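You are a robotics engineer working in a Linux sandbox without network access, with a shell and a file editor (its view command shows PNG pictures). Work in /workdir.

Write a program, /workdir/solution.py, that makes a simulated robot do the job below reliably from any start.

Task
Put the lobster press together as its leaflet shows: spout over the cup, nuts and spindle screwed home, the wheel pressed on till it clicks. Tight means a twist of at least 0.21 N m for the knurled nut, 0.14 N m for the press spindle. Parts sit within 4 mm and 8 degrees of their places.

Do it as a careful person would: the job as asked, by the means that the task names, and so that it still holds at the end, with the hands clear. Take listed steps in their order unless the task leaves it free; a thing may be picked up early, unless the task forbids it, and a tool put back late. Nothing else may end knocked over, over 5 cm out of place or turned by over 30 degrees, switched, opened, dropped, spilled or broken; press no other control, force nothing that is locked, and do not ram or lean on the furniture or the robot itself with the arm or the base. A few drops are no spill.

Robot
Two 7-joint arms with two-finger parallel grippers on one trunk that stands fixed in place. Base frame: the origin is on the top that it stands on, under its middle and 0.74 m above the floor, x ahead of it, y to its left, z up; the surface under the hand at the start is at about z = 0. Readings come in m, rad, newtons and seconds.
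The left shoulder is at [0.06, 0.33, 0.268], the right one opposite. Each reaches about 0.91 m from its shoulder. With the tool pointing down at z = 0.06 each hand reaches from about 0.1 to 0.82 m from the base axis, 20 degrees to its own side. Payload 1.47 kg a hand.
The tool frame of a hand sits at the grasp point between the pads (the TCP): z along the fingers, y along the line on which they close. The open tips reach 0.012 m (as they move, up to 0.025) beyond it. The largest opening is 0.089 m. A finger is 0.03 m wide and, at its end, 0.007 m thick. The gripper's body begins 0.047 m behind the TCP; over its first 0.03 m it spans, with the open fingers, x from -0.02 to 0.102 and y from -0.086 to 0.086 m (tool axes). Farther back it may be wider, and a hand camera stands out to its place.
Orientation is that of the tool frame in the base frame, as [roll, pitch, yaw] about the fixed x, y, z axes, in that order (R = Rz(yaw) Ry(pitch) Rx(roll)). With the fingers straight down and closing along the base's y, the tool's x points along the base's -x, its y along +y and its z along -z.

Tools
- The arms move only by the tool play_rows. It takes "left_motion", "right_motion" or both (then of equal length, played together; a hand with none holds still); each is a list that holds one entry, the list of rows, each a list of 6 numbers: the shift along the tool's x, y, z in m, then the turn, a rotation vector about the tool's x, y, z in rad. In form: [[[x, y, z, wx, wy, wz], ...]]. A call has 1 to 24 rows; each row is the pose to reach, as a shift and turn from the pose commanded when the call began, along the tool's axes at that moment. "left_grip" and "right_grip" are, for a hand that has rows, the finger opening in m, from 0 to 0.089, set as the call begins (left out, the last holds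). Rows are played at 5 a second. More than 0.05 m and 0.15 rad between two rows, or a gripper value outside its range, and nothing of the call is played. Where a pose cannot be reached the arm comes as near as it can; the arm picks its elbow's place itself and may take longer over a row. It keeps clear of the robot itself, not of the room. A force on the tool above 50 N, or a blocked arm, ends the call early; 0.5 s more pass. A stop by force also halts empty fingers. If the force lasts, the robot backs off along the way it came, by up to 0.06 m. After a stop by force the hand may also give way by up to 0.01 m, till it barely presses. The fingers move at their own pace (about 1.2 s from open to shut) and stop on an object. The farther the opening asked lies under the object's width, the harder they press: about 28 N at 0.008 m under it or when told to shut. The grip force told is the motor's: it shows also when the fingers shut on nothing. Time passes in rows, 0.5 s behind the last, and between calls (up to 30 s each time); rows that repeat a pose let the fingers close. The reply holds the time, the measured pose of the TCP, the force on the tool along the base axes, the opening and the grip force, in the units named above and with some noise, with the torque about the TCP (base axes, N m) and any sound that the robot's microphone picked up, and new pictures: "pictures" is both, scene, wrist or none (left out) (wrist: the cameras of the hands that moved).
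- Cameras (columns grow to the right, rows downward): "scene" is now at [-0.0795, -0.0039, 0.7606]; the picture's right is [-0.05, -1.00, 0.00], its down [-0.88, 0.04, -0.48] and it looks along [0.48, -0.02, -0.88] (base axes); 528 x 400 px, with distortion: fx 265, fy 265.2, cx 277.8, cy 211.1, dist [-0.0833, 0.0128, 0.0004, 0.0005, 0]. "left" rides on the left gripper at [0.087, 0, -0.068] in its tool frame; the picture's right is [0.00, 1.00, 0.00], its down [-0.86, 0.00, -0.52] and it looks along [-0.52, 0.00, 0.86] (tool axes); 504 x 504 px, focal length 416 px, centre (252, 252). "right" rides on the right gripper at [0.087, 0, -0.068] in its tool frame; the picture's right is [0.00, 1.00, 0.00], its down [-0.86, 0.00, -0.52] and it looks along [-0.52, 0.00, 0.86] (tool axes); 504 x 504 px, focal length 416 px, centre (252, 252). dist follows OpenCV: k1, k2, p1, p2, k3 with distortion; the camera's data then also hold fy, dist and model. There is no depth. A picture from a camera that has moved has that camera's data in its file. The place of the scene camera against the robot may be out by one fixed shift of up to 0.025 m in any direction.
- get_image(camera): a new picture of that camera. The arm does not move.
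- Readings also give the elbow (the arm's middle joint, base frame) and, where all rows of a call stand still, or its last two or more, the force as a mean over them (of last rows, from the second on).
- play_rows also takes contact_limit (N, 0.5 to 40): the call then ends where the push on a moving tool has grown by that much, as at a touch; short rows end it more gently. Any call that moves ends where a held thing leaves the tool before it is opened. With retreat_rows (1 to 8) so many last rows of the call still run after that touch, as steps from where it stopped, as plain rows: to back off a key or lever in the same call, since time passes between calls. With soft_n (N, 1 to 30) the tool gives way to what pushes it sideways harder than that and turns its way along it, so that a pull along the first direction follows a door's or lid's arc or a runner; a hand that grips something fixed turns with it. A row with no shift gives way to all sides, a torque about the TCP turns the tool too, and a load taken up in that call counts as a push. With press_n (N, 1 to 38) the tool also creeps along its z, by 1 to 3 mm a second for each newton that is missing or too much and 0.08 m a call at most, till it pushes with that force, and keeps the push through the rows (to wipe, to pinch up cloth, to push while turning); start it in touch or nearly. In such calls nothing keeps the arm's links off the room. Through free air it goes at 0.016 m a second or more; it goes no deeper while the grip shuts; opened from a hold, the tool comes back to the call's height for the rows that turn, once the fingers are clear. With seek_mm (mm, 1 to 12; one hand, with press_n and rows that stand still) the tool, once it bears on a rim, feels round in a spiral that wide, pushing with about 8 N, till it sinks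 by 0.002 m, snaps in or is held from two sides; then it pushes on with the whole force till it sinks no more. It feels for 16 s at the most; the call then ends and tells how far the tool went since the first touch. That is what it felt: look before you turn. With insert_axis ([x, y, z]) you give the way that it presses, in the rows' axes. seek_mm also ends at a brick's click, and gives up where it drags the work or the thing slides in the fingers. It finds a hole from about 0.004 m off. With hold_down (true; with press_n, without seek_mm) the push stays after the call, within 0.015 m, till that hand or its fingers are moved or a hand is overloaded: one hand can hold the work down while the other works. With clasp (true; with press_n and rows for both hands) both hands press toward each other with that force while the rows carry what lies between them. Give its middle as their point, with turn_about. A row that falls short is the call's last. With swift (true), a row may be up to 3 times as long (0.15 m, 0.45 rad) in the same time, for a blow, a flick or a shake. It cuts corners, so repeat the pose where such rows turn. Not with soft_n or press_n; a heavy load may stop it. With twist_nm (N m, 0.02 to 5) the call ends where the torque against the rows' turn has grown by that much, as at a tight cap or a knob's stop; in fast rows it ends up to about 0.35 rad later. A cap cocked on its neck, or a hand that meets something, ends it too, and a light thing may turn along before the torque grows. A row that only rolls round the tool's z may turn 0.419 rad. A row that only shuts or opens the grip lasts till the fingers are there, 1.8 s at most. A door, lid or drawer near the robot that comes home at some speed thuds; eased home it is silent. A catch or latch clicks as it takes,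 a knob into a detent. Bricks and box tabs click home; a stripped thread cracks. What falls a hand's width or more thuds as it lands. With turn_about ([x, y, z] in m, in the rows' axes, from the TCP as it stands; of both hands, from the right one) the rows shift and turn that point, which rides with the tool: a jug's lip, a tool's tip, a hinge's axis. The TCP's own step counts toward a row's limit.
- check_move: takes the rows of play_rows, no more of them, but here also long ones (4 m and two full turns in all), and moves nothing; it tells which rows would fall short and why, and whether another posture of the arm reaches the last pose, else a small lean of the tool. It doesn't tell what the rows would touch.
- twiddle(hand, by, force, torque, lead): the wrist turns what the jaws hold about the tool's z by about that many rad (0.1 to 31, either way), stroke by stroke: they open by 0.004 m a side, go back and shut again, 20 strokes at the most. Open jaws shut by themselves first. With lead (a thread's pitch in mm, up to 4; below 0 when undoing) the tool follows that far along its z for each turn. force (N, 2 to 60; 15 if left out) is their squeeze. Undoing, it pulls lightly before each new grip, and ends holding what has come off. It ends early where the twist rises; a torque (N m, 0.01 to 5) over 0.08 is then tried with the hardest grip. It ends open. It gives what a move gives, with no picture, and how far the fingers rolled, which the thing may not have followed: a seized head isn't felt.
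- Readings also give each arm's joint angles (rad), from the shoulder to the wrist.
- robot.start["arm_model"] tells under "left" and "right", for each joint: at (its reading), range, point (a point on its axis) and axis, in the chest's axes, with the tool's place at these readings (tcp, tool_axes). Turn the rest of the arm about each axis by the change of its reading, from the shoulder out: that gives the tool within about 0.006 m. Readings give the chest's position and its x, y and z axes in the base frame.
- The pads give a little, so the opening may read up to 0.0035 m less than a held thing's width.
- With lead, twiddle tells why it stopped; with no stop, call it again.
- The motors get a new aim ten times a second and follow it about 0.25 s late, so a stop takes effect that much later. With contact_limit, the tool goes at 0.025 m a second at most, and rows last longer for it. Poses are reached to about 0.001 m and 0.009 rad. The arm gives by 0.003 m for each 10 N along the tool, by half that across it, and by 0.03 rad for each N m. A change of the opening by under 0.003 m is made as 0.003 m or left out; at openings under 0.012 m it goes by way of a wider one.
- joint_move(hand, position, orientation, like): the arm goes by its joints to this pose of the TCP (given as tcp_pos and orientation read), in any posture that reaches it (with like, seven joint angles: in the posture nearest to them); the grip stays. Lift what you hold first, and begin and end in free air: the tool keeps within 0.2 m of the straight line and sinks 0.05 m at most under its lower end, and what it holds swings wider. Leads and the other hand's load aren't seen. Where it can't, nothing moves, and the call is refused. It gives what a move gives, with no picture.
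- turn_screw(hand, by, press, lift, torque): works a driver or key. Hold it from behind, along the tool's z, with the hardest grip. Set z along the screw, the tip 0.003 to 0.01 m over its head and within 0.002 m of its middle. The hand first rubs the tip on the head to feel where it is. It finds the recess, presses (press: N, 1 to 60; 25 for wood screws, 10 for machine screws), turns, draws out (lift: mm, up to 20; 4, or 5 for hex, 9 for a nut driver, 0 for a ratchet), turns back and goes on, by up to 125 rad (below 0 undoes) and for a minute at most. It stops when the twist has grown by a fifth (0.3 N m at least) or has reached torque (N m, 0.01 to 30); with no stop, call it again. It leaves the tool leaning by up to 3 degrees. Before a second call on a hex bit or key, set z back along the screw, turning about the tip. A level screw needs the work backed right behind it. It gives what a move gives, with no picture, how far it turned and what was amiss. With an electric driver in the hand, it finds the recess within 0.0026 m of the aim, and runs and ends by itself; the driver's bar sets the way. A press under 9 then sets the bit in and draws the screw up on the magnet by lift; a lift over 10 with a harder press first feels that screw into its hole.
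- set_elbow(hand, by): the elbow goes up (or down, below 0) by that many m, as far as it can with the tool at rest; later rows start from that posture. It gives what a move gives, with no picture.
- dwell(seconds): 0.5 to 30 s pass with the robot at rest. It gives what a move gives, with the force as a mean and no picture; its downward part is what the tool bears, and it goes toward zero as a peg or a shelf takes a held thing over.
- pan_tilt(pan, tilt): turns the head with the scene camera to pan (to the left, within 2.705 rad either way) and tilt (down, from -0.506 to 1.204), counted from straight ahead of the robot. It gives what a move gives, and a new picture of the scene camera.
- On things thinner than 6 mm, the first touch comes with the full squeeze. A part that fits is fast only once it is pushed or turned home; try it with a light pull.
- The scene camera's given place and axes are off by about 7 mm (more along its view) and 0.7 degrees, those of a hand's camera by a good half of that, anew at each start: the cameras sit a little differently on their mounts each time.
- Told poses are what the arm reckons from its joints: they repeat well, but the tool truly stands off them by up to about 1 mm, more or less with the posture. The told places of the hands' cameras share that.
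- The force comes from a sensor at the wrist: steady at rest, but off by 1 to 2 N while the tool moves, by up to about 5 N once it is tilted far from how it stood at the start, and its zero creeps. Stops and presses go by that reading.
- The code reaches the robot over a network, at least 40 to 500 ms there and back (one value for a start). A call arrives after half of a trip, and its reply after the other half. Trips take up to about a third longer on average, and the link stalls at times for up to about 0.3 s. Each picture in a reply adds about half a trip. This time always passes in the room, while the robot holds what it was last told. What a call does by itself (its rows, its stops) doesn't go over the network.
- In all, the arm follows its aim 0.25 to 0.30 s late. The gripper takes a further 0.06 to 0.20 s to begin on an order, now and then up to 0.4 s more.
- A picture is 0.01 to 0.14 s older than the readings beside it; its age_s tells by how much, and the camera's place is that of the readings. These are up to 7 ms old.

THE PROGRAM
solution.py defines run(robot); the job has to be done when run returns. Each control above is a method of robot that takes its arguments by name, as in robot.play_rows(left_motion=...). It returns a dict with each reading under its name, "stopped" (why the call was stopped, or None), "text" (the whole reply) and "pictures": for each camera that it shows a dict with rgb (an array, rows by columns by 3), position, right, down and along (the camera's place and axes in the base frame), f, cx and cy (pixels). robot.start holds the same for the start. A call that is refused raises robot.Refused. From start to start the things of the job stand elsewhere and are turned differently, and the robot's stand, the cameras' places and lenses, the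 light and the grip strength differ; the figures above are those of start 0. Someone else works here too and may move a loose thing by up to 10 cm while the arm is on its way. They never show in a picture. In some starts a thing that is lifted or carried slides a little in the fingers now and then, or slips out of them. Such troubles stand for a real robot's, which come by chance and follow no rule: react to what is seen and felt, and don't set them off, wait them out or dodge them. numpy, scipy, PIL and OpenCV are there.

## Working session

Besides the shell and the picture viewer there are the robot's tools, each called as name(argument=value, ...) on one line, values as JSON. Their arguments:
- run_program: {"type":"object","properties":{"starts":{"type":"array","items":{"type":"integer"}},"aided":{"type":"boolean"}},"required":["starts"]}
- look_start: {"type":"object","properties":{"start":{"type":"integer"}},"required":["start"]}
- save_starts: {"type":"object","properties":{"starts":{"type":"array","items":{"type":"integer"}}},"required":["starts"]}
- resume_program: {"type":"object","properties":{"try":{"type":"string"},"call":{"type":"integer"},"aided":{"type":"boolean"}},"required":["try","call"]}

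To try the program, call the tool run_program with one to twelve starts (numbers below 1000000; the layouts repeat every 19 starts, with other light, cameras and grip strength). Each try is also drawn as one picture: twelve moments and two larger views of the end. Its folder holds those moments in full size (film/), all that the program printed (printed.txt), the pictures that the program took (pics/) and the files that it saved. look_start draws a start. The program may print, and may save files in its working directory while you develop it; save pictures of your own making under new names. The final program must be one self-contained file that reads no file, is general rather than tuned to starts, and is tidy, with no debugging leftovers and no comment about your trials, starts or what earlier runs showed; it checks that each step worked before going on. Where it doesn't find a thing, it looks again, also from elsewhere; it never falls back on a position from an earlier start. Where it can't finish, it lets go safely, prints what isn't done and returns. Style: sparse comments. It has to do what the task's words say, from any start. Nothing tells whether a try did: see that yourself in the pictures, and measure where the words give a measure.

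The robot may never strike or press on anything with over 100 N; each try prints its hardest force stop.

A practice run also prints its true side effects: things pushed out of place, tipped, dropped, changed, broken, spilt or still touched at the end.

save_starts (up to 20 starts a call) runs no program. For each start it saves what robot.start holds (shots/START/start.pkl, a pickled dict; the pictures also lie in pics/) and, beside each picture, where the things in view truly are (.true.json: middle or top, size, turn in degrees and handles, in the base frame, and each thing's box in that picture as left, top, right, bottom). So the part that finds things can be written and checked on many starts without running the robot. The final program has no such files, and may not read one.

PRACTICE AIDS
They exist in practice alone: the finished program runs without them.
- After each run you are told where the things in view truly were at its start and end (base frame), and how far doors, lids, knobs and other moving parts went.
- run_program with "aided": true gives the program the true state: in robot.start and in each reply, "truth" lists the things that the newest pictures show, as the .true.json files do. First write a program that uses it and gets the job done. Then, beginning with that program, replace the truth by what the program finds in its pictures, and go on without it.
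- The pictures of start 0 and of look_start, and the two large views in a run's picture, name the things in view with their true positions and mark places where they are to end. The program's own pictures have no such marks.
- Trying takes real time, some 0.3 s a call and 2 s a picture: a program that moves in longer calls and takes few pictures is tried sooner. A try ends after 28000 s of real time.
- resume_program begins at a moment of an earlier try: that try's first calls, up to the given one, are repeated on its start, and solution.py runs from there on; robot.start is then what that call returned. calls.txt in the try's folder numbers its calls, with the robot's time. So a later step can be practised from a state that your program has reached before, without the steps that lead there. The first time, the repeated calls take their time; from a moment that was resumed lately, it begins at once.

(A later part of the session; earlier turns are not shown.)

```bash
cd /workdir && cat src/a_util.py src/b_shape.py src/b_tparts.py
```

```text
"""Assembles the lobster press with two arms, guided by the hand cameras and by touch."""
import copy
import math
from functools import cached_property

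import cv2
import numpy as np
from scipy.spatial.transform import Rotation

HANDS = ("left", "right")
UP = np.array([0.0, 0.0, 1.0])
DOWN = np.diag([-1.0, 1.0, -1.0])
MM = 0.001


def vec(*values):
    return np.array(values, float)


def norm(v):
    return np.linalg.norm(v, axis=-1)


def unit(v):
    return v / np.maximum(norm(v)[..., None], 1e-12)


def rot(w):
    return Rotation.from_rotvec(w).as_matrix()


def rotvec(R):
    return Rotation.from_matrix(R).as_rotvec()


def yaw_rot(a):
    return rot(UP * a)


def heading(a):
    return vec(math.cos(a), math.sin(a), 0.0)


def wrap(a):
    return (a + math.pi) % math.tau - math.pi


def angle(a, b):
    return math.atan2(norm(np.cross(a, b)), a @ b)


def swing(a, b):
    """The smallest rotation that takes direction a to direction b."""
    axis = np.cross(a, b)
    if norm(axis) < 1e-9:
        axis = np.cross(a, [0.6, 0.8, 0.0] if abs(a[2]) > 0.5 else UP)
    return rot(unit(axis) * angle(a, b))


class Pose:
    def __init__(self, p=(0, 0, 0), R=np.eye(3)):
        self.p, self.R = np.array(p, float), np.array(R, float)

    def __matmul__(self, other):
        return Pose(self.p + self.R @ other.p, self.R @ other.R)

    def __call__(self, points):
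        return np.asarray(points) @ self.R.T + self.p

    def local(self, points):
        return (np.asarray(points) - self.p) @ self.R

    def inv(self):
        return Pose(-self.p @ self.R, self.R.T)

    def shifted(self, d):
        return Pose(self.p + d, self.R)

    def raised(self, dz):
        return self.shifted(UP * dz)

    def turned(self, R, about=None):
        about = self.p if about is None else about
        return Pose(about + R @ (self.p - about), R @ self.R)

    def toward(self, other, s):
        return Pose(self.p + s * (other.p - self.p), rot(s * rotvec(other.R @ self.R.T)) @ self.R)

    def gap_to(self, other):
        return norm(other.p - self.p), norm(rotvec(other.R @ self.R.T))

    @property
    def axis(self):
        return self.R[:, 2]

    @property
    def yaw(self):
        return math.atan2(self.R[1, 0], self.R[0, 0])


def tool_down(yaw, lean=0.0):
    """Fingers down with the camera facing along yaw; lean swings the tips toward that heading."""
    return yaw_rot(yaw) @ rot([0, -lean, 0]) @ DOWN


# ---------------------------------------------------------------- shapes (given in mm)

def spaced(points, step):
    """Evenly spread points on a polyline, and its direction at each."""
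    points = np.asarray(points, float)
    along = np.r_[0, np.cumsum(norm(np.diff(points, axis=0)))]
    count = max(2, round(along[-1] / step))
    s = (np.arange(count) + 0.5) * along[-1] / count
    piece = np.searchsorted(along, s) - 1
    direction = unit(points[piece + 1] - points[piece])
    return points[piece] + direction * (s - along[piece])[:, None], direction


def hoop(radius, z, x=0.0, y=0.0):
    a = np.linspace(0, math.tau, 121)
    return np.c_[x + radius * np.cos(a), y + radius * np.sin(a), np.full_like(a, z)]


class Lathe:
    """A body of revolution, from its outline as (radius, height), counterclockwise."""
    CELL = 0.25 * MM

    def __init__(self, outline, at=(0, 0, 0), stuff="steel", hole=False):
        self.outline, self.at = np.array(outline, float) * MM, np.array(at, float) * MM
        self.stuff, self.hole = stuff, hole
        self.low = vec(0, self.outline[:, 1].min() - 4 * MM)
        self.high = self.outline.max(0) + 4 * MM

    @cached_property
    def table(self):
        grid = np.stack(np.meshgrid(*(np.arange(a, b + self.CELL, self.CELL)
                                      for a, b in zip(self.low, self.high)), indexing="ij"), -1)
        nearest, inside = np.full(grid.shape[:2], 9.0), np.zeros(grid.shape[:2], bool)
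        for a, b in zip(self.outline, np.roll(self.outline, -1, 0)):
            if a[0] or b[0]:
                s = np.clip((grid - a) @ (b - a) / ((b - a) @ (b - a)), 0, 1)
                nearest = np.minimum(nearest, norm(grid - a - s[..., None] * (b - a)))
            if a[1] != b[1]:
                s = (grid[..., 1] + 1e-7 - a[1]) / (b[1] - a[1])
                inside ^= (s >= 0) & (s < 1) & (grid[..., 0] < a[0] + s * (b[0] - a[0]))
        return np.where(inside, -nearest, nearest)

    def distance(self, points):
        d = points - self.at
        r, z = np.hypot(d[..., 0], d[..., 1]), d[..., 2]
        rc, zc = np.minimum(r, self.high[0]), np.clip(z, self.low[1], self.high[1])
        near = self.table[(rc / self.CELL + 0.5).astype(int), ((zc - self.low[1]) / self.CELL + 0.5).astype(int)]
        return np.where((r > rc) | (z != zc), np.hypot(near, np.hypot(r - rc, z - zc)), near)

    def flanks(self):
        for a, b in zip(self.outline, np.roll(self.outline, -1, 0)):
            if a[0] or b[0]:
                yield a, b

    def contour(self, eye, step):
        eye = eye - self.at
        reach, bearing = math.hypot(eye[0], eye[1]), math.atan2(eye[1], eye[0])
        for a, b in self.flanks():
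            dr, dz = b - a
            if dz < step * 0.8 or reach < 1e-6 or self.hole:
                continue
            c = (a[0] + dr * (eye[2] - a[1]) / dz) / reach
            if abs(c) < 0.97:
                for sign in (-1, 1):
                    out = heading(bearing + sign * math.acos(c))
                    yield spaced([self.at + out * r + UP * z for r, z in (a, b)], step)

    def skin(self, step):
        for a, b in self.flanks():
            for r, z in np.linspace(a, b, 2 + int(norm(b - a) / step))[:-1]:
                yield spaced(hoop(max(r, 1e-4), z), step)[0] + self.at


class Tube:
    hole = False

    def __init__(self, line, radius, stuff="steel"):
        self.line, self.radius, self.stuff = np.array(line, float) * MM, radius * MM, stuff

    def distance(self, points):
        nearest = 9.0
        for a, b in zip(self.line, self.line[1:]):
            s = np.clip((points - a) @ (b - a) / ((b - a) @ (b - a)), 0, 1)
            nearest = np.minimum(nearest, norm(points - a - s[..., None] * (b - a)))
        return nearest - self.radius

    def contour(self, eye, step):
        middle, along = spaced(self.line, step)
        aside = unit(np.cross(along, eye - middle)) * self.radius
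        return (middle + aside, along), (middle - aside, along)

    def skin(self, step):
        middle, along = spaced(self.line, step)
        aside = unit(np.cross(along, UP + 0.01))
        return [middle + self.radius * d for d in (aside, -aside, np.cross(aside, along), np.cross(along, aside))]


class Torus(Tube):
    def __init__(self, major, z, radius, stuff):
        super().__init__(hoop(major, z), radius, stuff)
        self.major, self.z = major * MM, z * MM

    def distance(self, points):
        return np.hypot(norm(points[..., :2]) - self.major, points[..., 2] - self.z) - self.radius


class Block:
    hole = False

    def __init__(self, low, high, stuff="steel", frame=Pose(), rounding=0.0):
        self.low, self.high = np.array(low, float) * MM, np.array(high, float) * MM
        self.stuff, self.frame, self.rounding = stuff, frame, rounding * MM

    def distance(self, points):
        d = np.abs(self.frame.local(points) - (self.low + self.high) / 2) - (self.high - self.low) / 2 + self.rounding
        return norm(np.maximum(d, 0)) + np.minimum(d.max(-1), 0) - self.rounding

    def corners(self):
        return self.frame([np.where([i & 1, i & 2, i & 4], self.high - self.rounding, self.low + self.rounding)
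                           for i in range(8)])

    def lines(self):
        c = self.corners() / MM
        return [c[[i, i | bit]] for i in range(8) for bit in (1, 2, 4) if not i & bit]

    def contour(self, eye, step):
        for line in self.lines() if self.rounding else ():
            for points, along in Tube(line, self.rounding / MM).contour(eye, step):
                if self.distance(points[len(points) // 2]) > -1e-6:
                    yield points, along

    def skin(self, step):
        grid = np.stack(np.meshgrid(*(np.linspace(a, b, 2 + int((b - a) / step))
                                      for a, b in zip(self.low, self.high))), -1).reshape(-1, 3)
        return [self.frame(grid[(np.isclose(grid, self.low) | np.isclose(grid, self.high)).any(1)])]


class Shape:
    """Solids with the sharp edges that show on them. Turning it by `period` about z changes nothing."""

    def __init__(self, name, solids, lines, period=0.0, step=2.0):
        self.name, self.solids, self.period, self.step = name, solids, period, step * MM
        self.lines = [np.array(line, float) * MM for line in lines]
        self.creases = [spaced(line, self.step) for line in self.lines]
        skins = [np.vstack(list(s.skin(2.5 * self.step))) for s in solids if not s.hole]
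        self.skin = np.vstack(skins)
        self.skin_stuff = np.repeat([s.stuff for s in solids if not s.hole], [len(s) for s in skins])
        self.middle = (self.skin.min(0) + self.skin.max(0)) / 2
        if period < 4:
            self.middle[:2] = 0
        self.size = norm(self.skin - self.middle).max()
        self.sketches = {}

    def distance(self, points, bored=True):
        d = np.min([s.distance(points) for s in self.solids if not s.hole], 0)
        for s in self.solids:
            if s.hole and bored:
                d = np.maximum(d, -s.distance(points))
        return d

    def hides(self, points, eye):
        """Which points this shape covers, seen from the eye (all in its own frame)."""
        way = unit(eye - points)
        near = np.einsum("ij,ij->i", self.middle - points, way)
        half = np.sqrt(np.maximum(self.size ** 2 - norm(self.middle - points) ** 2 + near ** 2, 0))
        first, last = np.maximum(near - half, 0), np.minimum(near + half, norm(eye - points))
        hidden = np.zeros(len(points), bool)
        open_ = np.flatnonzero(last > first)
        t = first[open_] + 0.8 * MM
        for _ in range(30):
            if not len(open_):
                break
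            d = self.distance(points[open_] + t[:, None] * way[open_])
            hidden[open_[d < -0.3 * MM]] = True
            t = t + np.maximum(d, 1.5 * MM)
            keep = (d >= -0.3 * MM) & (t < last[open_])
            open_, t = open_[keep], t[keep]
        return hidden

    def edges(self, eye):
        """Visible edge points and their directions, in the shape's own frame."""
        pieces = self.creases + [piece for s in self.solids for piece in s.contour(eye, self.step)]
        points, along = (np.vstack(x) for x in zip(*pieces))
        seen = ~self.hides(points, eye)
        return points[seen], along[seen]

    def sketch(self, eye):
        """A few of the edges seen from about this direction."""
        key = tuple(np.round(7 * unit(eye - self.middle)).astype(int))
        if key not in self.sketches:
            points, along = self.edges(self.middle + max(0.4, 3.5 * self.size) * unit(vec(*key) + 0.01))
            some = np.linspace(0, len(points) - 1, min(len(points), 72)).astype(int)
            self.sketches[key] = points[some], along[some]
        return self.sketches[key]


class Thing:
    def __init__(self, shape, pose, score=0.0):
        self.shape, self.pose, self.score = shape, pose, score

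    @property
    def middle(self):
        return self.pose(self.shape.middle)

    def distance(self, points):
        return self.shape.distance(self.pose.local(points))

    def hides(self, points, eye):
        return self.shape.hides(self.pose.local(points), self.pose.local(eye))



# ---------------------------------------------------------------- the press (sizes in mm)

def rings(*pairs, x=0.0, y=0.0):
    return [hoop(r, z, x, y) for r, z in pairs]


def vessel(name, foot, rim, height, stuff, step, spout=()):
    inner, floor = rim - 2.45, (foot - 2.35, 3.8)
    body = Lathe([(0, 0), (foot - 1.6, 0), (foot, 1.6), (rim, height), (inner, height), floor, (0, floor[1])], stuff=stuff)
    edges = rings((rim, height), (inner, height), (foot, 1.6), floor)
    return Shape(name, [body, *spout], edges, math.tau if spout else 0.0, step)


def make_base():
    solids, lines = [Block((-117.5, -107.5, 0), (61.5, 107.5, 19.9), "dark", rounding=3.6)], []
    for inner, outer, x in ((47.15, 51, 0), (21.4, 25.2, -82)):
        solids.append(Lathe([(inner, 20), (outer, 20), (outer, 25.35), (inner, 25.35)], (x, 0, 0), "brass"))
        lines += rings((inner, 25.35), (outer, 25.35), x=x)
    for side in (-1, 1):
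        solids.append(Lathe([(0, 20), (4.75, 20), (4.75, 166.8), (3.8, 167.8), (0, 167.8)], (0, 80 * side, 0)))
        lines += rings((4, 167.8), y=80 * side) + rings((5.6, 20.3), x=-98, y=88 * side)
    return Shape("base", solids, lines, math.tau, 3)


def make_board():
    plate = Block((-109.5, -114.5, 0), (109.5, 114.5, 8), "wood")
    holder = Lathe([(6.5, 8), (12.5, 8), (12.5, 37), (6.5, 37)], (22, 80, 0), "wood")
    pegs = [Lathe([(0, 8), (4.5, 8), (4.5, 24), (0, 24)], (80, y, 0), "wood") for y in (20, 80)]
    return Shape("board", [plate, holder, *pegs], plate.lines(), math.tau, 4)


def make_leaflet():
    sheet = Block((0, -210, 0), (1, 210, 297), "paper", Pose(R=rot([0, 0.468, 0])))
    flap = Block((0, -210, 0), (193, 210, 1), "paper")
    return Shape("leaflet", [sheet, flap], [sheet.lines()[i] for i in (1, 2, 6, 9)], math.tau, 8)


def make_bridge():
    bar = Block((-97.6, -14.7, 0), (97.6, 14.7, 17.7))
    holes = (-80, 5.85), (0, 6.75), (80, 5.85)
    bores = [Lathe([(0, -2), (r, -2), (r, 20), (0, 20)], (x, 0, 0), hole=True) for x, r in holes]
    lines = bar.lines() + [line for x, r in holes for line in rings((r, 17.7), (r, 0), x=x)]
    return Shape("bridge", [bar, *bores], lines, math.pi, 2.5)


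def make_wheel():
    hub = Lathe([(0, 0), (11.9, 0), (11.9, 22), (6, 27), (0, 27)], stuff="brass")
    spokes = [Tube([heading(a) * r + UP * 8.8 for r in (12, 39.5)], 2.5, "brass") for a in np.arange(6) * math.pi / 3]
    return Shape("wheel", [Torus(43.9, 8.8, 4.7, "dark"), hub, *spokes], rings((11.9, 22), (11.9, 0)), math.pi / 3, 2.5)


BASE, BOARD, LEAFLET, BRIDGE, WHEEL = make_base(), make_board(), make_leaflet(), make_bridge(), make_wheel()
CUP = vessel("cup", 20.05, 21.3, 30.8, "steel", 2)
POT = vessel("pot", 45.85, 45.85, 65.7, "steel", 3, [Tube([(46, 0, 41.7), (62, 0, 46), (74, 0, 41)], 3.5)])
BASKET = vessel("basket", 41, 41, 81.8, "copper", 3)
RAM = Shape("ram", [Lathe([(0, 0), (35.3, 0), (36.3, 1), (36.3, 6), (8.9, 10), (8.9, 79), (14, 79), (14, 95.7),
                           (12.5, 97.2), (0, 97.2)])], rings((36.3, 0.7), (36.3, 6), (14, 79), (12.5, 97.2)), step=2.5)
FOOT = Shape("foot", [Lathe([(6.5, 0), (15, 0), (15.8, 1), (15.8, 17), (15, 18), (6.6, 18), (5.6, 17), (5.6, 1)],
                            stuff="brass")],
             rings((15, 18), (6.6, 18), (15.8, 17), (15.8, 1), (15, 0), (6.6, 0)), step=1.5)
COLUMN = Shape("column", [Lathe([(6.6, 0), (11.5, 0), (11.5, 6), (10.5, 7), (10.5, 93), (11.5, 94), (11.5, 99.8),
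                                 (6.6, 99.8), (5.5, 98.6), (5.5, 1.2)])],
               rings((11.5, 0), (11.5, 99.8), (6.6, 0), (6.6, 99.8), (5.5, 98.6), (5.5, 1.2)))
NUT = Shape("nut", [Lathe([(5.2, 0), (11.2, 0), (14.4, 2.9), (14.4, 16), (9.5, 20), (5, 24), (0, 25), (0, 14), (5.2, 14)],
                          stuff="brass")], rings((14.4, 2.9), (14.4, 16), (5.2, 0)), step=1.5)
SPINDLE = Shape("spindle", [Lathe([(0, 0), (4.2, 0), (5.9, 3), (5.9, 28.2), (0, 28.2)]),
                            Lathe([(0, 28.2), (13.7, 28.2), (13.7, 42.4), (0, 42.4)], stuff="brass"),
                            Lathe([(0, 42.4), (4.85, 42.4), (4.85, 56.7), (3.7, 57.7), (0, 57.7)])],
                rings((4.2, 0), (13.7, 28.2), (13.7, 42.4), (3.7, 57.7)), step=1.5)
KIT = {BASKET: 1, WHEEL: 1, POT: 1, BRIDGE: 1, RAM: 1, COLUMN: 2, SPINDLE: 1, FOOT: 2, NUT: 2, CUP: 1}
```

```bash
cd /workdir && cat src/c_vision.py src/d_kin.py
```

```text
# ---------------------------------------------------------------- pictures

def tip_depth(gap):
    """How far the fingertips stand out beyond the tool point at this opening."""
    return float(np.interp(gap, [0, 0.02, 0.032, 0.05, 0.07, 0.089], [24.5, 25, 24.7, 22.6, 18.6, 12.1])) * MM


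def finger_blocks(gap):
    half, tip = gap / 2 / MM, tip_depth(gap) / MM
    sizes = [((-15, half, tip - 42), (15.5, half + 7.8, tip)),
             ((-8, half + 6, tip - 45), (8, half + 13, tip - 10)),
             ((-15, half + 2, tip - 75), (15, half + 21, tip - 39)),
             ((-8, half + 15, tip - 80), (8, half + 45, tip - 46))]
    return [Block(low, high, frame=Pose(R=np.diag([1.0, side, 1.0]))) for side in (-1, 1) for low, high in sizes]


def told_pose(picture):
    return Pose(picture["position"], np.array([picture[k] for k in ("right", "down", "along")]).T)


def sample(image, uv):
    uv = uv.astype(np.float32)
    return cv2.remap(image, uv[..., 0], uv[..., 1], cv2.INTER_CUBIC, borderMode=cv2.BORDER_REPLICATE)


class View:
    """A picture with its camera's pose, its edge field and its colour classes."""

    def __init__(self, picture, pose):
        self.rgb, self.f, self.pose = np.ascontiguousarray(picture["rgb"]), picture["f"], pose
        self.centre = vec(picture["cx"], picture["cy"]) - 0.5
        self.frame = np.ones(self.rgb.shape[:2], np.uint8)
        if "dist" in picture:
            self.straighten(picture)
        self.frame[:3] = self.frame[-3:] = self.frame[:, :3] = self.frame[:, -3:] = 0
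        self.free, self.vote_maps, self.tool, self.gap = self.frame, {}, None, None
        self.analyse()

    def mount_on(self, tool, mount, gap):
        self.tool, self.gap, self.pose, self.free = tool, gap, tool @ mount, self.frame.copy()
        for block in finger_blocks(gap):
            self.blank(tool(block.corners()), 3)

    def straighten(self, picture):
        lens = np.array([[self.f, 0, self.centre[0]], [0, picture.get("fy", self.f), self.centre[1]], [0, 0, 1]])
        self.f, self.centre = self.f * 1.4, self.centre * 1.5
        plain = np.array([[self.f, 0, self.centre[0]], [0, self.f, self.centre[1]], [0, 0, 1]])
        size = tuple(int(1.5 * n) for n in self.rgb.shape[1::-1])
        maps = cv2.initUndistortRectifyMap(lens, np.array(picture["dist"], float), None, plain, size, cv2.CV_32FC1)
        self.rgb = cv2.remap(self.rgb, *maps, cv2.INTER_CUBIC, borderMode=cv2.BORDER_REPLICATE)
        self.frame = cv2.remap(self.frame, *maps, cv2.INTER_NEAREST)

    def blank(self, points, margin):
        """Leaves out the part of the picture that a convex body covers."""
        ahead = points[self.pose.local(points)[:, 2] > 0.02]
        if len(ahead) > 2:
            hull = cv2.convexHull(self.project(ahead).round().astype(np.int32))
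            cv2.fillConvexPoly(self.free, hull, 0)
            cv2.polylines(self.free, [hull], True, 0, 2 * margin)

    def analyse(self):
        image = cv2.GaussianBlur(self.rgb.astype(np.float32), (0, 0), 0.8)
        light = image.mean(2)
        plain = (np.ptp(image, axis=2) < 0.22 * light) & (light > 50) & (light < 235)
        if plain.sum() > 500:
            white = np.median(image[plain] / light[plain, None], 0)
            image = image / white
        red, green, blue = image.transpose(2, 0, 1)
        self.field = np.zeros(light.shape + (2,), np.float32)
        for layer in (light, 0.5 * (red + green) - blue, red - green):
            layer = layer - 0.7 * cv2.GaussianBlur(layer, (0, 0), 4)
            gx, gy = (cv2.Scharr(layer, cv2.CV_32F, *d, scale=1 / 32) for d in ((1, 0), (0, 1)))
            self.field += np.dstack([gx * gx - gy * gy, 2 * gx * gy])
        self.field /= (cv2.GaussianBlur(light, (0, 0), 10)[..., None] + 60) ** 2
        self.grain = max(0.006, 2.6 * math.sqrt(np.percentile(norm(self.field)[self.free > 0], 35)))
        self.light, self.yellow, self.red = light, np.log((green + 8) / (blue + 8)), np.log((red + 8) / (green + 8))

    def votes(self, slack):
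        """For eight edge directions, how much each pixel speaks for such an edge within `slack` pixels."""
        if slack not in self.vote_maps:
            energy = norm(self.field)
            ridge = energy >= 0.75 * cv2.dilate(energy, np.ones((3, 3)))
            disc = cv2.getStructuringElement(cv2.MORPH_ELLIPSE, (2 * slack + 1,) * 2)
            maps = []
            for a in np.arange(8) * math.pi / 4:
                agreement = np.maximum(self.field @ np.float32([math.cos(a), math.sin(a)]) / (energy + 1e-12), 0)
                near = cv2.dilate(ridge * agreement ** 3 * energy / (energy + np.float32(self.grain ** 2)), disc)
                near = cv2.GaussianBlur(near, (0, 0), 0.5 * slack)
                maps.append(near - 0.12 - 0.6 * cv2.blur(near, (41, 41)))
            self.vote_maps[slack] = np.array(maps, np.float32)
        return self.vote_maps[slack]

    def project(self, points):
        d = self.pose.local(points)
        return self.centre + self.f * d[..., :2] / np.maximum(d[..., 2:], 0.01)

    def ray(self, uv):
        uv = (np.asarray(uv, float) - self.centre) / self.f
        return np.concatenate([uv, np.ones_like(uv[..., :1])], -1) @ self.pose.R.T

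    def at_height(self, uv, z):
        way = self.ray(uv)
        return self.pose.p + way * ((z - self.pose.p[2]) / np.minimum(way[..., 2:], -0.05))

    def shows(self, points):
        u, v = np.moveaxis(self.project(points).round().astype(int), -1, 0)
        rows, columns = self.free.shape
        return self.free[np.clip(v, 0, rows - 1), np.clip(u, 0, columns - 1)] > 0


class Trace:
    """A shape's visible edges in one view, with the picture's edges that lie across each."""

    def __init__(self, view, shape, pose, width, others=(), keep=None):
        points, along = shape.edges(pose.local(view.pose.p))
        if keep is not None:
            points, along = points[keep(points)], along[keep(points)]
        self.view, self.total = view, len(points)
        seen = view.shows(pose(points))
        for other in others:
            seen[seen] = ~other.hides(pose(points[seen]), view.pose.p)
        self.points, along = points[seen], along[seen]
        self.uv = view.project(pose(self.points))
        tangent = view.project(pose(self.points + along * 1e-4)) - self.uv
        self.weight = np.minimum(norm(tangent) / 1e-4 * shape.step / 3, 1.0)
        tangent = unit(tangent)
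        self.normal = tangent[:, ::-1] * [-1, 1]
        s = np.arange(-width - 0.5, width + 0.6, 0.5)
        self.offset = self.strength = np.zeros((0, len(s) - 2))
        if not seen.any():
            return
        across = self.uv[:, None] + s[:, None] * self.normal[:, None]
        field = sum(sample(view.field, across + t * tangent[:, None]) for t in (-1.2, 0, 1.2)) / 3
        nx, ny = self.normal.T
        energy = np.maximum(field[..., 0] * (nx * nx - ny * ny)[:, None] + field[..., 1] * (2 * nx * ny)[:, None], 0)
        before, here, after = energy[:, :-2], energy[:, 1:-1], energy[:, 2:]
        peak = (here > before) & (here >= after)
        self.offset = s[1:-1] + 0.25 * peak * (before - after) / np.minimum(before - 2 * here + after, -1e-12)
        halo = 0.2 * (cv2.dilate(here, np.ones((1, 17))) - here)
        self.strength = peak * here / (here + halo + view.grain ** 2)

    def shift(self, pose):
        return np.einsum("ij,ij->i", self.view.project(pose(self.points)) - self.uv, self.normal)

    def pull(self, shift, spread):
        """How far each edge point should move, and how much that counts."""
        d = self.offset - shift[:, None]
        w = self.strength ** 2 * np.exp(-0.5 * (d / spread) ** 2)
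        total = w.sum(1) + 1e-9
        return (w * d).sum(1) / total, self.weight * total / (total + 0.25)

    def support(self, pose):
        d = self.offset - self.shift(pose)[:, None]
        return (self.strength * np.exp(-0.5 * (d / 0.9) ** 2)).max(1, initial=0)


def nudged(pose, about, x):
    """The pose moved by x[:3] and turned by x[3:] about a point."""
    return pose.turned(rot(x[3:]), about).shifted(x[:3])


def settle(traces, slopes, start, spreads):
    """Robust least squares for unknowns with a unit prior, given how each trace shifts with them."""
    x = start.copy()
    for spread in spreads:
        H, g = np.eye(len(x)), -x
        for trace, J in zip(traces, slopes):
            d, w = trace.pull(J @ (x - start), spread)
            w = w * 0.25 / spread ** 2
            H, g = H + (J.T * w) @ J, g + J.T @ (w * d)
        x = x + np.linalg.solve(H, g)
    return x


def fit(views, shape, pose, loose, width=5.0, others=(), frame=np.eye(3), keep=None, about=None):
    """Lays a shape on the edges in the views; `loose` is the expected error in the frame's six directions."""
    about = pose(shape.middle) if about is None else about
    basis = np.kron(np.eye(2), frame) * loose
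    x = np.zeros(6)
    for spreads in ([0.6 * width, 0.45 * width, 0.3 * width], [0.35 * width, 1.5, 1.2], [1.0, 0.8, 0.8]):
        now = nudged(pose, about, basis @ x)
        traces = [Trace(v, shape, now, math.ceil(2.2 * spreads[0] + 1), others, keep) for v in views]
        probes = [nudged(pose, about, basis @ (x + 0.01 * e)) for e in np.eye(6)]
        slopes = [np.stack([t.shift(p) for p in probes], 1) / 0.01 for t in traces]
        x = settle(traces, slopes, x, np.repeat(spreads, 2))
    thing = Thing(shape, nudged(pose, about, basis @ x))
    weight = sum(t.weight.sum() for t in traces)
    thing.score = float(sum(t.weight @ t.support(thing.pose) for t in traces) / (weight + 2))
    thing.seen = sum(len(t.points) for t in traces) / max(1, sum(t.total for t in traces))
    return thing



def sweep(view, shape, rests, centre, reach, free, slack=2, count=3):
    """Slides a shape over the table in each resting pose; gives the poses with the most edges behind them."""
    votes = (view.votes(slack) * free).ravel()
    rows, columns = free.shape
    cell = 1.1 * slack * norm(view.pose.p - centre) / view.f
    side = min(40, math.ceil(2 * reach / cell))
    spread = (np.arange(side) - (side - 1) / 2) * cell
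    tile = np.stack(np.meshgrid(spread, spread, [0.0]), -1).reshape(-1, 3)
    tile_in_camera = (tile @ view.pose.R).astype(np.float32).T[:, :, None]
    tiles = math.ceil(2 * reach / (side * cell) - 0.01)
    found = []
    for i in np.ndindex(tiles, tiles):
        middle = centre * [1, 1, 0] + vec(*(np.array(i) - (tiles - 1) / 2), 0) * side * cell
        if not view.shows(middle + tile[::7] + rests[0](shape.middle)).any():
            continue
        for rest in rests:
            pose = rest.shifted(middle)
            points, along = shape.sketch(pose.local(view.pose.p))
            tangent = view.project(pose(points + 1e-3 * along)) - view.project(pose(points))
            weight = np.minimum(norm(tangent) / (norm(tangent).max() * 0.7), 1).astype(np.float32)
            layer = np.round(np.arctan2(tangent[:, 0], -tangent[:, 1]) * 8 / math.pi).astype(np.int32) % 8
            x, y, z = tile_in_camera + view.pose.local(pose(points)).astype(np.float32).T[:, None]
            scale = view.f / np.maximum(z, 0.01)
            u = np.clip(x * scale + float(view.centre[0] + 0.5), 0, columns - 1).astype(np.int32)
            v = np.clip(y * scale + float(view.centre[1] + 0.5), 0, rows - 1).astype(np.int32)
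            score = votes[(layer * rows + v) * columns + u] @ weight / weight.sum()
            for _ in range(2):
                best = score.argmax()
                found.append(Thing(shape, pose.shifted(tile[best]), float(score[best])))
                score[norm(tile - tile[best]) < 0.015] = -1
    kept = []
    for thing in sorted(found, key=lambda t: -t.score):
        if len(kept) < count and all(norm(thing.middle - k.middle) > 0.015 for k in kept):
            kept.append(thing)
    return kept

# ---------------------------------------------------------------- arms

# Link, place at zero joint angles (from the foot of the right arm) and radius, in mm.
LINK_BALLS = np.array([
    (0, 0, 0, 40, 50), (0, 0, 0, 105, 50), (0, 0, 0, 170, 50), (0, 0, 0, 268, 52), (0, 0, 45, 268, 50),
    (1, 0, 80, 268, 53), (1, 0, 80, 330, 53), (1, 0, 80, 385, 53), (1, 0, 0, 385, 52),
    (2, 0, 0, 450, 48), (2, 12, 10, 510, 48), (2, 45, 15, 561, 52), (2, 52, -30, 561, 45),
    (3, 52, -80, 561, 48), (3, 15, -60, 605, 46), (3, -25, -40, 640, 46), (3, -25, 0, 650, 50),
    (3, -25, 0, 710, 48), (4, -25, 0, 765, 48), (4, -25, -45, 830, 39), (4, -25, -60, 903, 43),
    (5, -25, 0, 903, 45), (5, -101, 0, 895, 50), (5, -101, 0, 950, 43)], float)
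TRUNK_BALLS = slice(0, 9)
WRIST_BALLS = slice(21, 24)


class Arm:
    def __init__(self, model, chest):
        self.limits = np.array(model["range"])
        self.axes, self.points = unit(np.array(model["axis"])), np.array(model["point"]) + chest
        R, t = self.frames(-np.array([model["at"]]))
        R, t = R[0], t[0]
        self.axes = np.einsum("jab,jb->ja", R, self.axes)
        self.points = np.einsum("jab,jb->ja", R, self.points) + t
        self.zero = Pose(t[6], R[6]) @ Pose(model["tcp"] + chest, np.array(model["tool_axes"]).T)
        self.foot = self.points[0] * [1, 1, 0]
        self.side = np.sign(self.foot[1])
        self.link = LINK_BALLS[:, 0].astype(int)
        self.centres = LINK_BALLS[:, 1:4] * [MM, -self.side * MM, MM] + self.foot
        self.radii = LINK_BALLS[:, 4] * MM

    def frames(self, q):
        """Each link's displacement from its place at zero angles, for a batch of postures."""
        turns = rot((q[:, :, None] * self.axes).reshape(-1, 3)).reshape(-1, 7, 3, 3)
        shifts = self.points - np.einsum("njab,jb->nja", turns, self.points)
        for j in range(1, 7):
            shifts[:, j] = shifts[:, j - 1] + np.einsum("nab,nb->na", turns[:, j - 1], shifts[:, j])
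            turns[:, j] = turns[:, j - 1] @ turns[:, j]
        return turns, shifts

    def tools(self, q):
        R, t = self.frames(q)
        return R[:, 6] @ self.zero.p + t[:, 6], R[:, 6] @ self.zero.R

    def tool(self, q):
        p, R = self.tools(q[None])
        return Pose(p[0], R[0])

    def balls(self, q):
        R, t = self.frames(q)
        return np.einsum("nkab,kb->nka", R[:, self.link], self.centres) + t[:, self.link]

    def solve(self, pose, seeds, hold_elbow=False, rounds=12):
        """Damped least squares from each seed; returns the postures and which of them are valid."""
        q = np.array(seeds, float)
        for i in range(rounds + 1):
            R, t = self.frames(q)
            p = R[:, 6] @ self.zero.p + t[:, 6]
            miss = np.c_[pose.p - p, 0.3 * rotvec(pose.R @ (R[:, 6] @ self.zero.R).transpose(0, 2, 1))]
            if i == rounds or norm(miss).max() < 2e-5:
                break
            axes = np.einsum("njab,jb->nja", R, self.axes)
            points = np.einsum("njab,jb->nja", R, self.points) + t
            J = np.concatenate([np.cross(axes, p[:, None] - points), 0.3 * axes], 2)
            if hold_elbow:
                J[:, 2] = 0
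            H = J.transpose(0, 2, 1) @ J + np.eye(6) * (1e-5 + 0.02 * norm(miss) ** 2)[:, None, None]
            step = (J @ np.linalg.solve(H, miss[:, :, None]))[:, :, 0]
            q += step / np.maximum(1, np.abs(step).max(1) / 0.6)[:, None]
        if hold_elbow:
            q[:, 0::2] = wrap(q[:, 0::2])
        return q, (norm(miss) < 3e-4) & (self.slack(q) > 0.03)

    def slack(self, q):
        return np.minimum(q - self.limits[:, 0], self.limits[:, 1] - q).min(-1)

    def postures(self, pose):
        """Elbow-up postures that reach the pose, spread over the elbow's swing."""
        swings = np.arange(-1.6, 1.61, 0.2)
        d = pose.p - 0.25 * pose.axis - self.foot
        bearing = -self.side * math.atan2(d[1], d[0])
        seeds = np.tile(vec(0, -0.4, 0, 2.1, 0, 1.4, 0), (len(swings), 1))
        if norm(d[:2]) > 0.5:
            seeds[:, [1, 3]] = 0.5, 1.4
        seeds[:, 2], seeds[:, 0] = swings, bearing - swings
        x = np.einsum("nab,a->nb", self.tools(seeds)[1], pose.R[:, 0])
        seeds[:, 6] = np.arctan2(x[:, 1], x[:, 0]) * (self.axes[6] @ self.zero.axis)
        q, good = self.solve(pose, seeds, hold_elbow=True, rounds=20)
        return q[good]

    def follow(self, q, poses):
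        """The postures that straight moves through the poses lead to, or None."""
        path = []
        for pose in poses:
            found, good = self.solve(pose, [q])
            if not good[0]:
                return None
            q = found[0]
            path.append(q)
```

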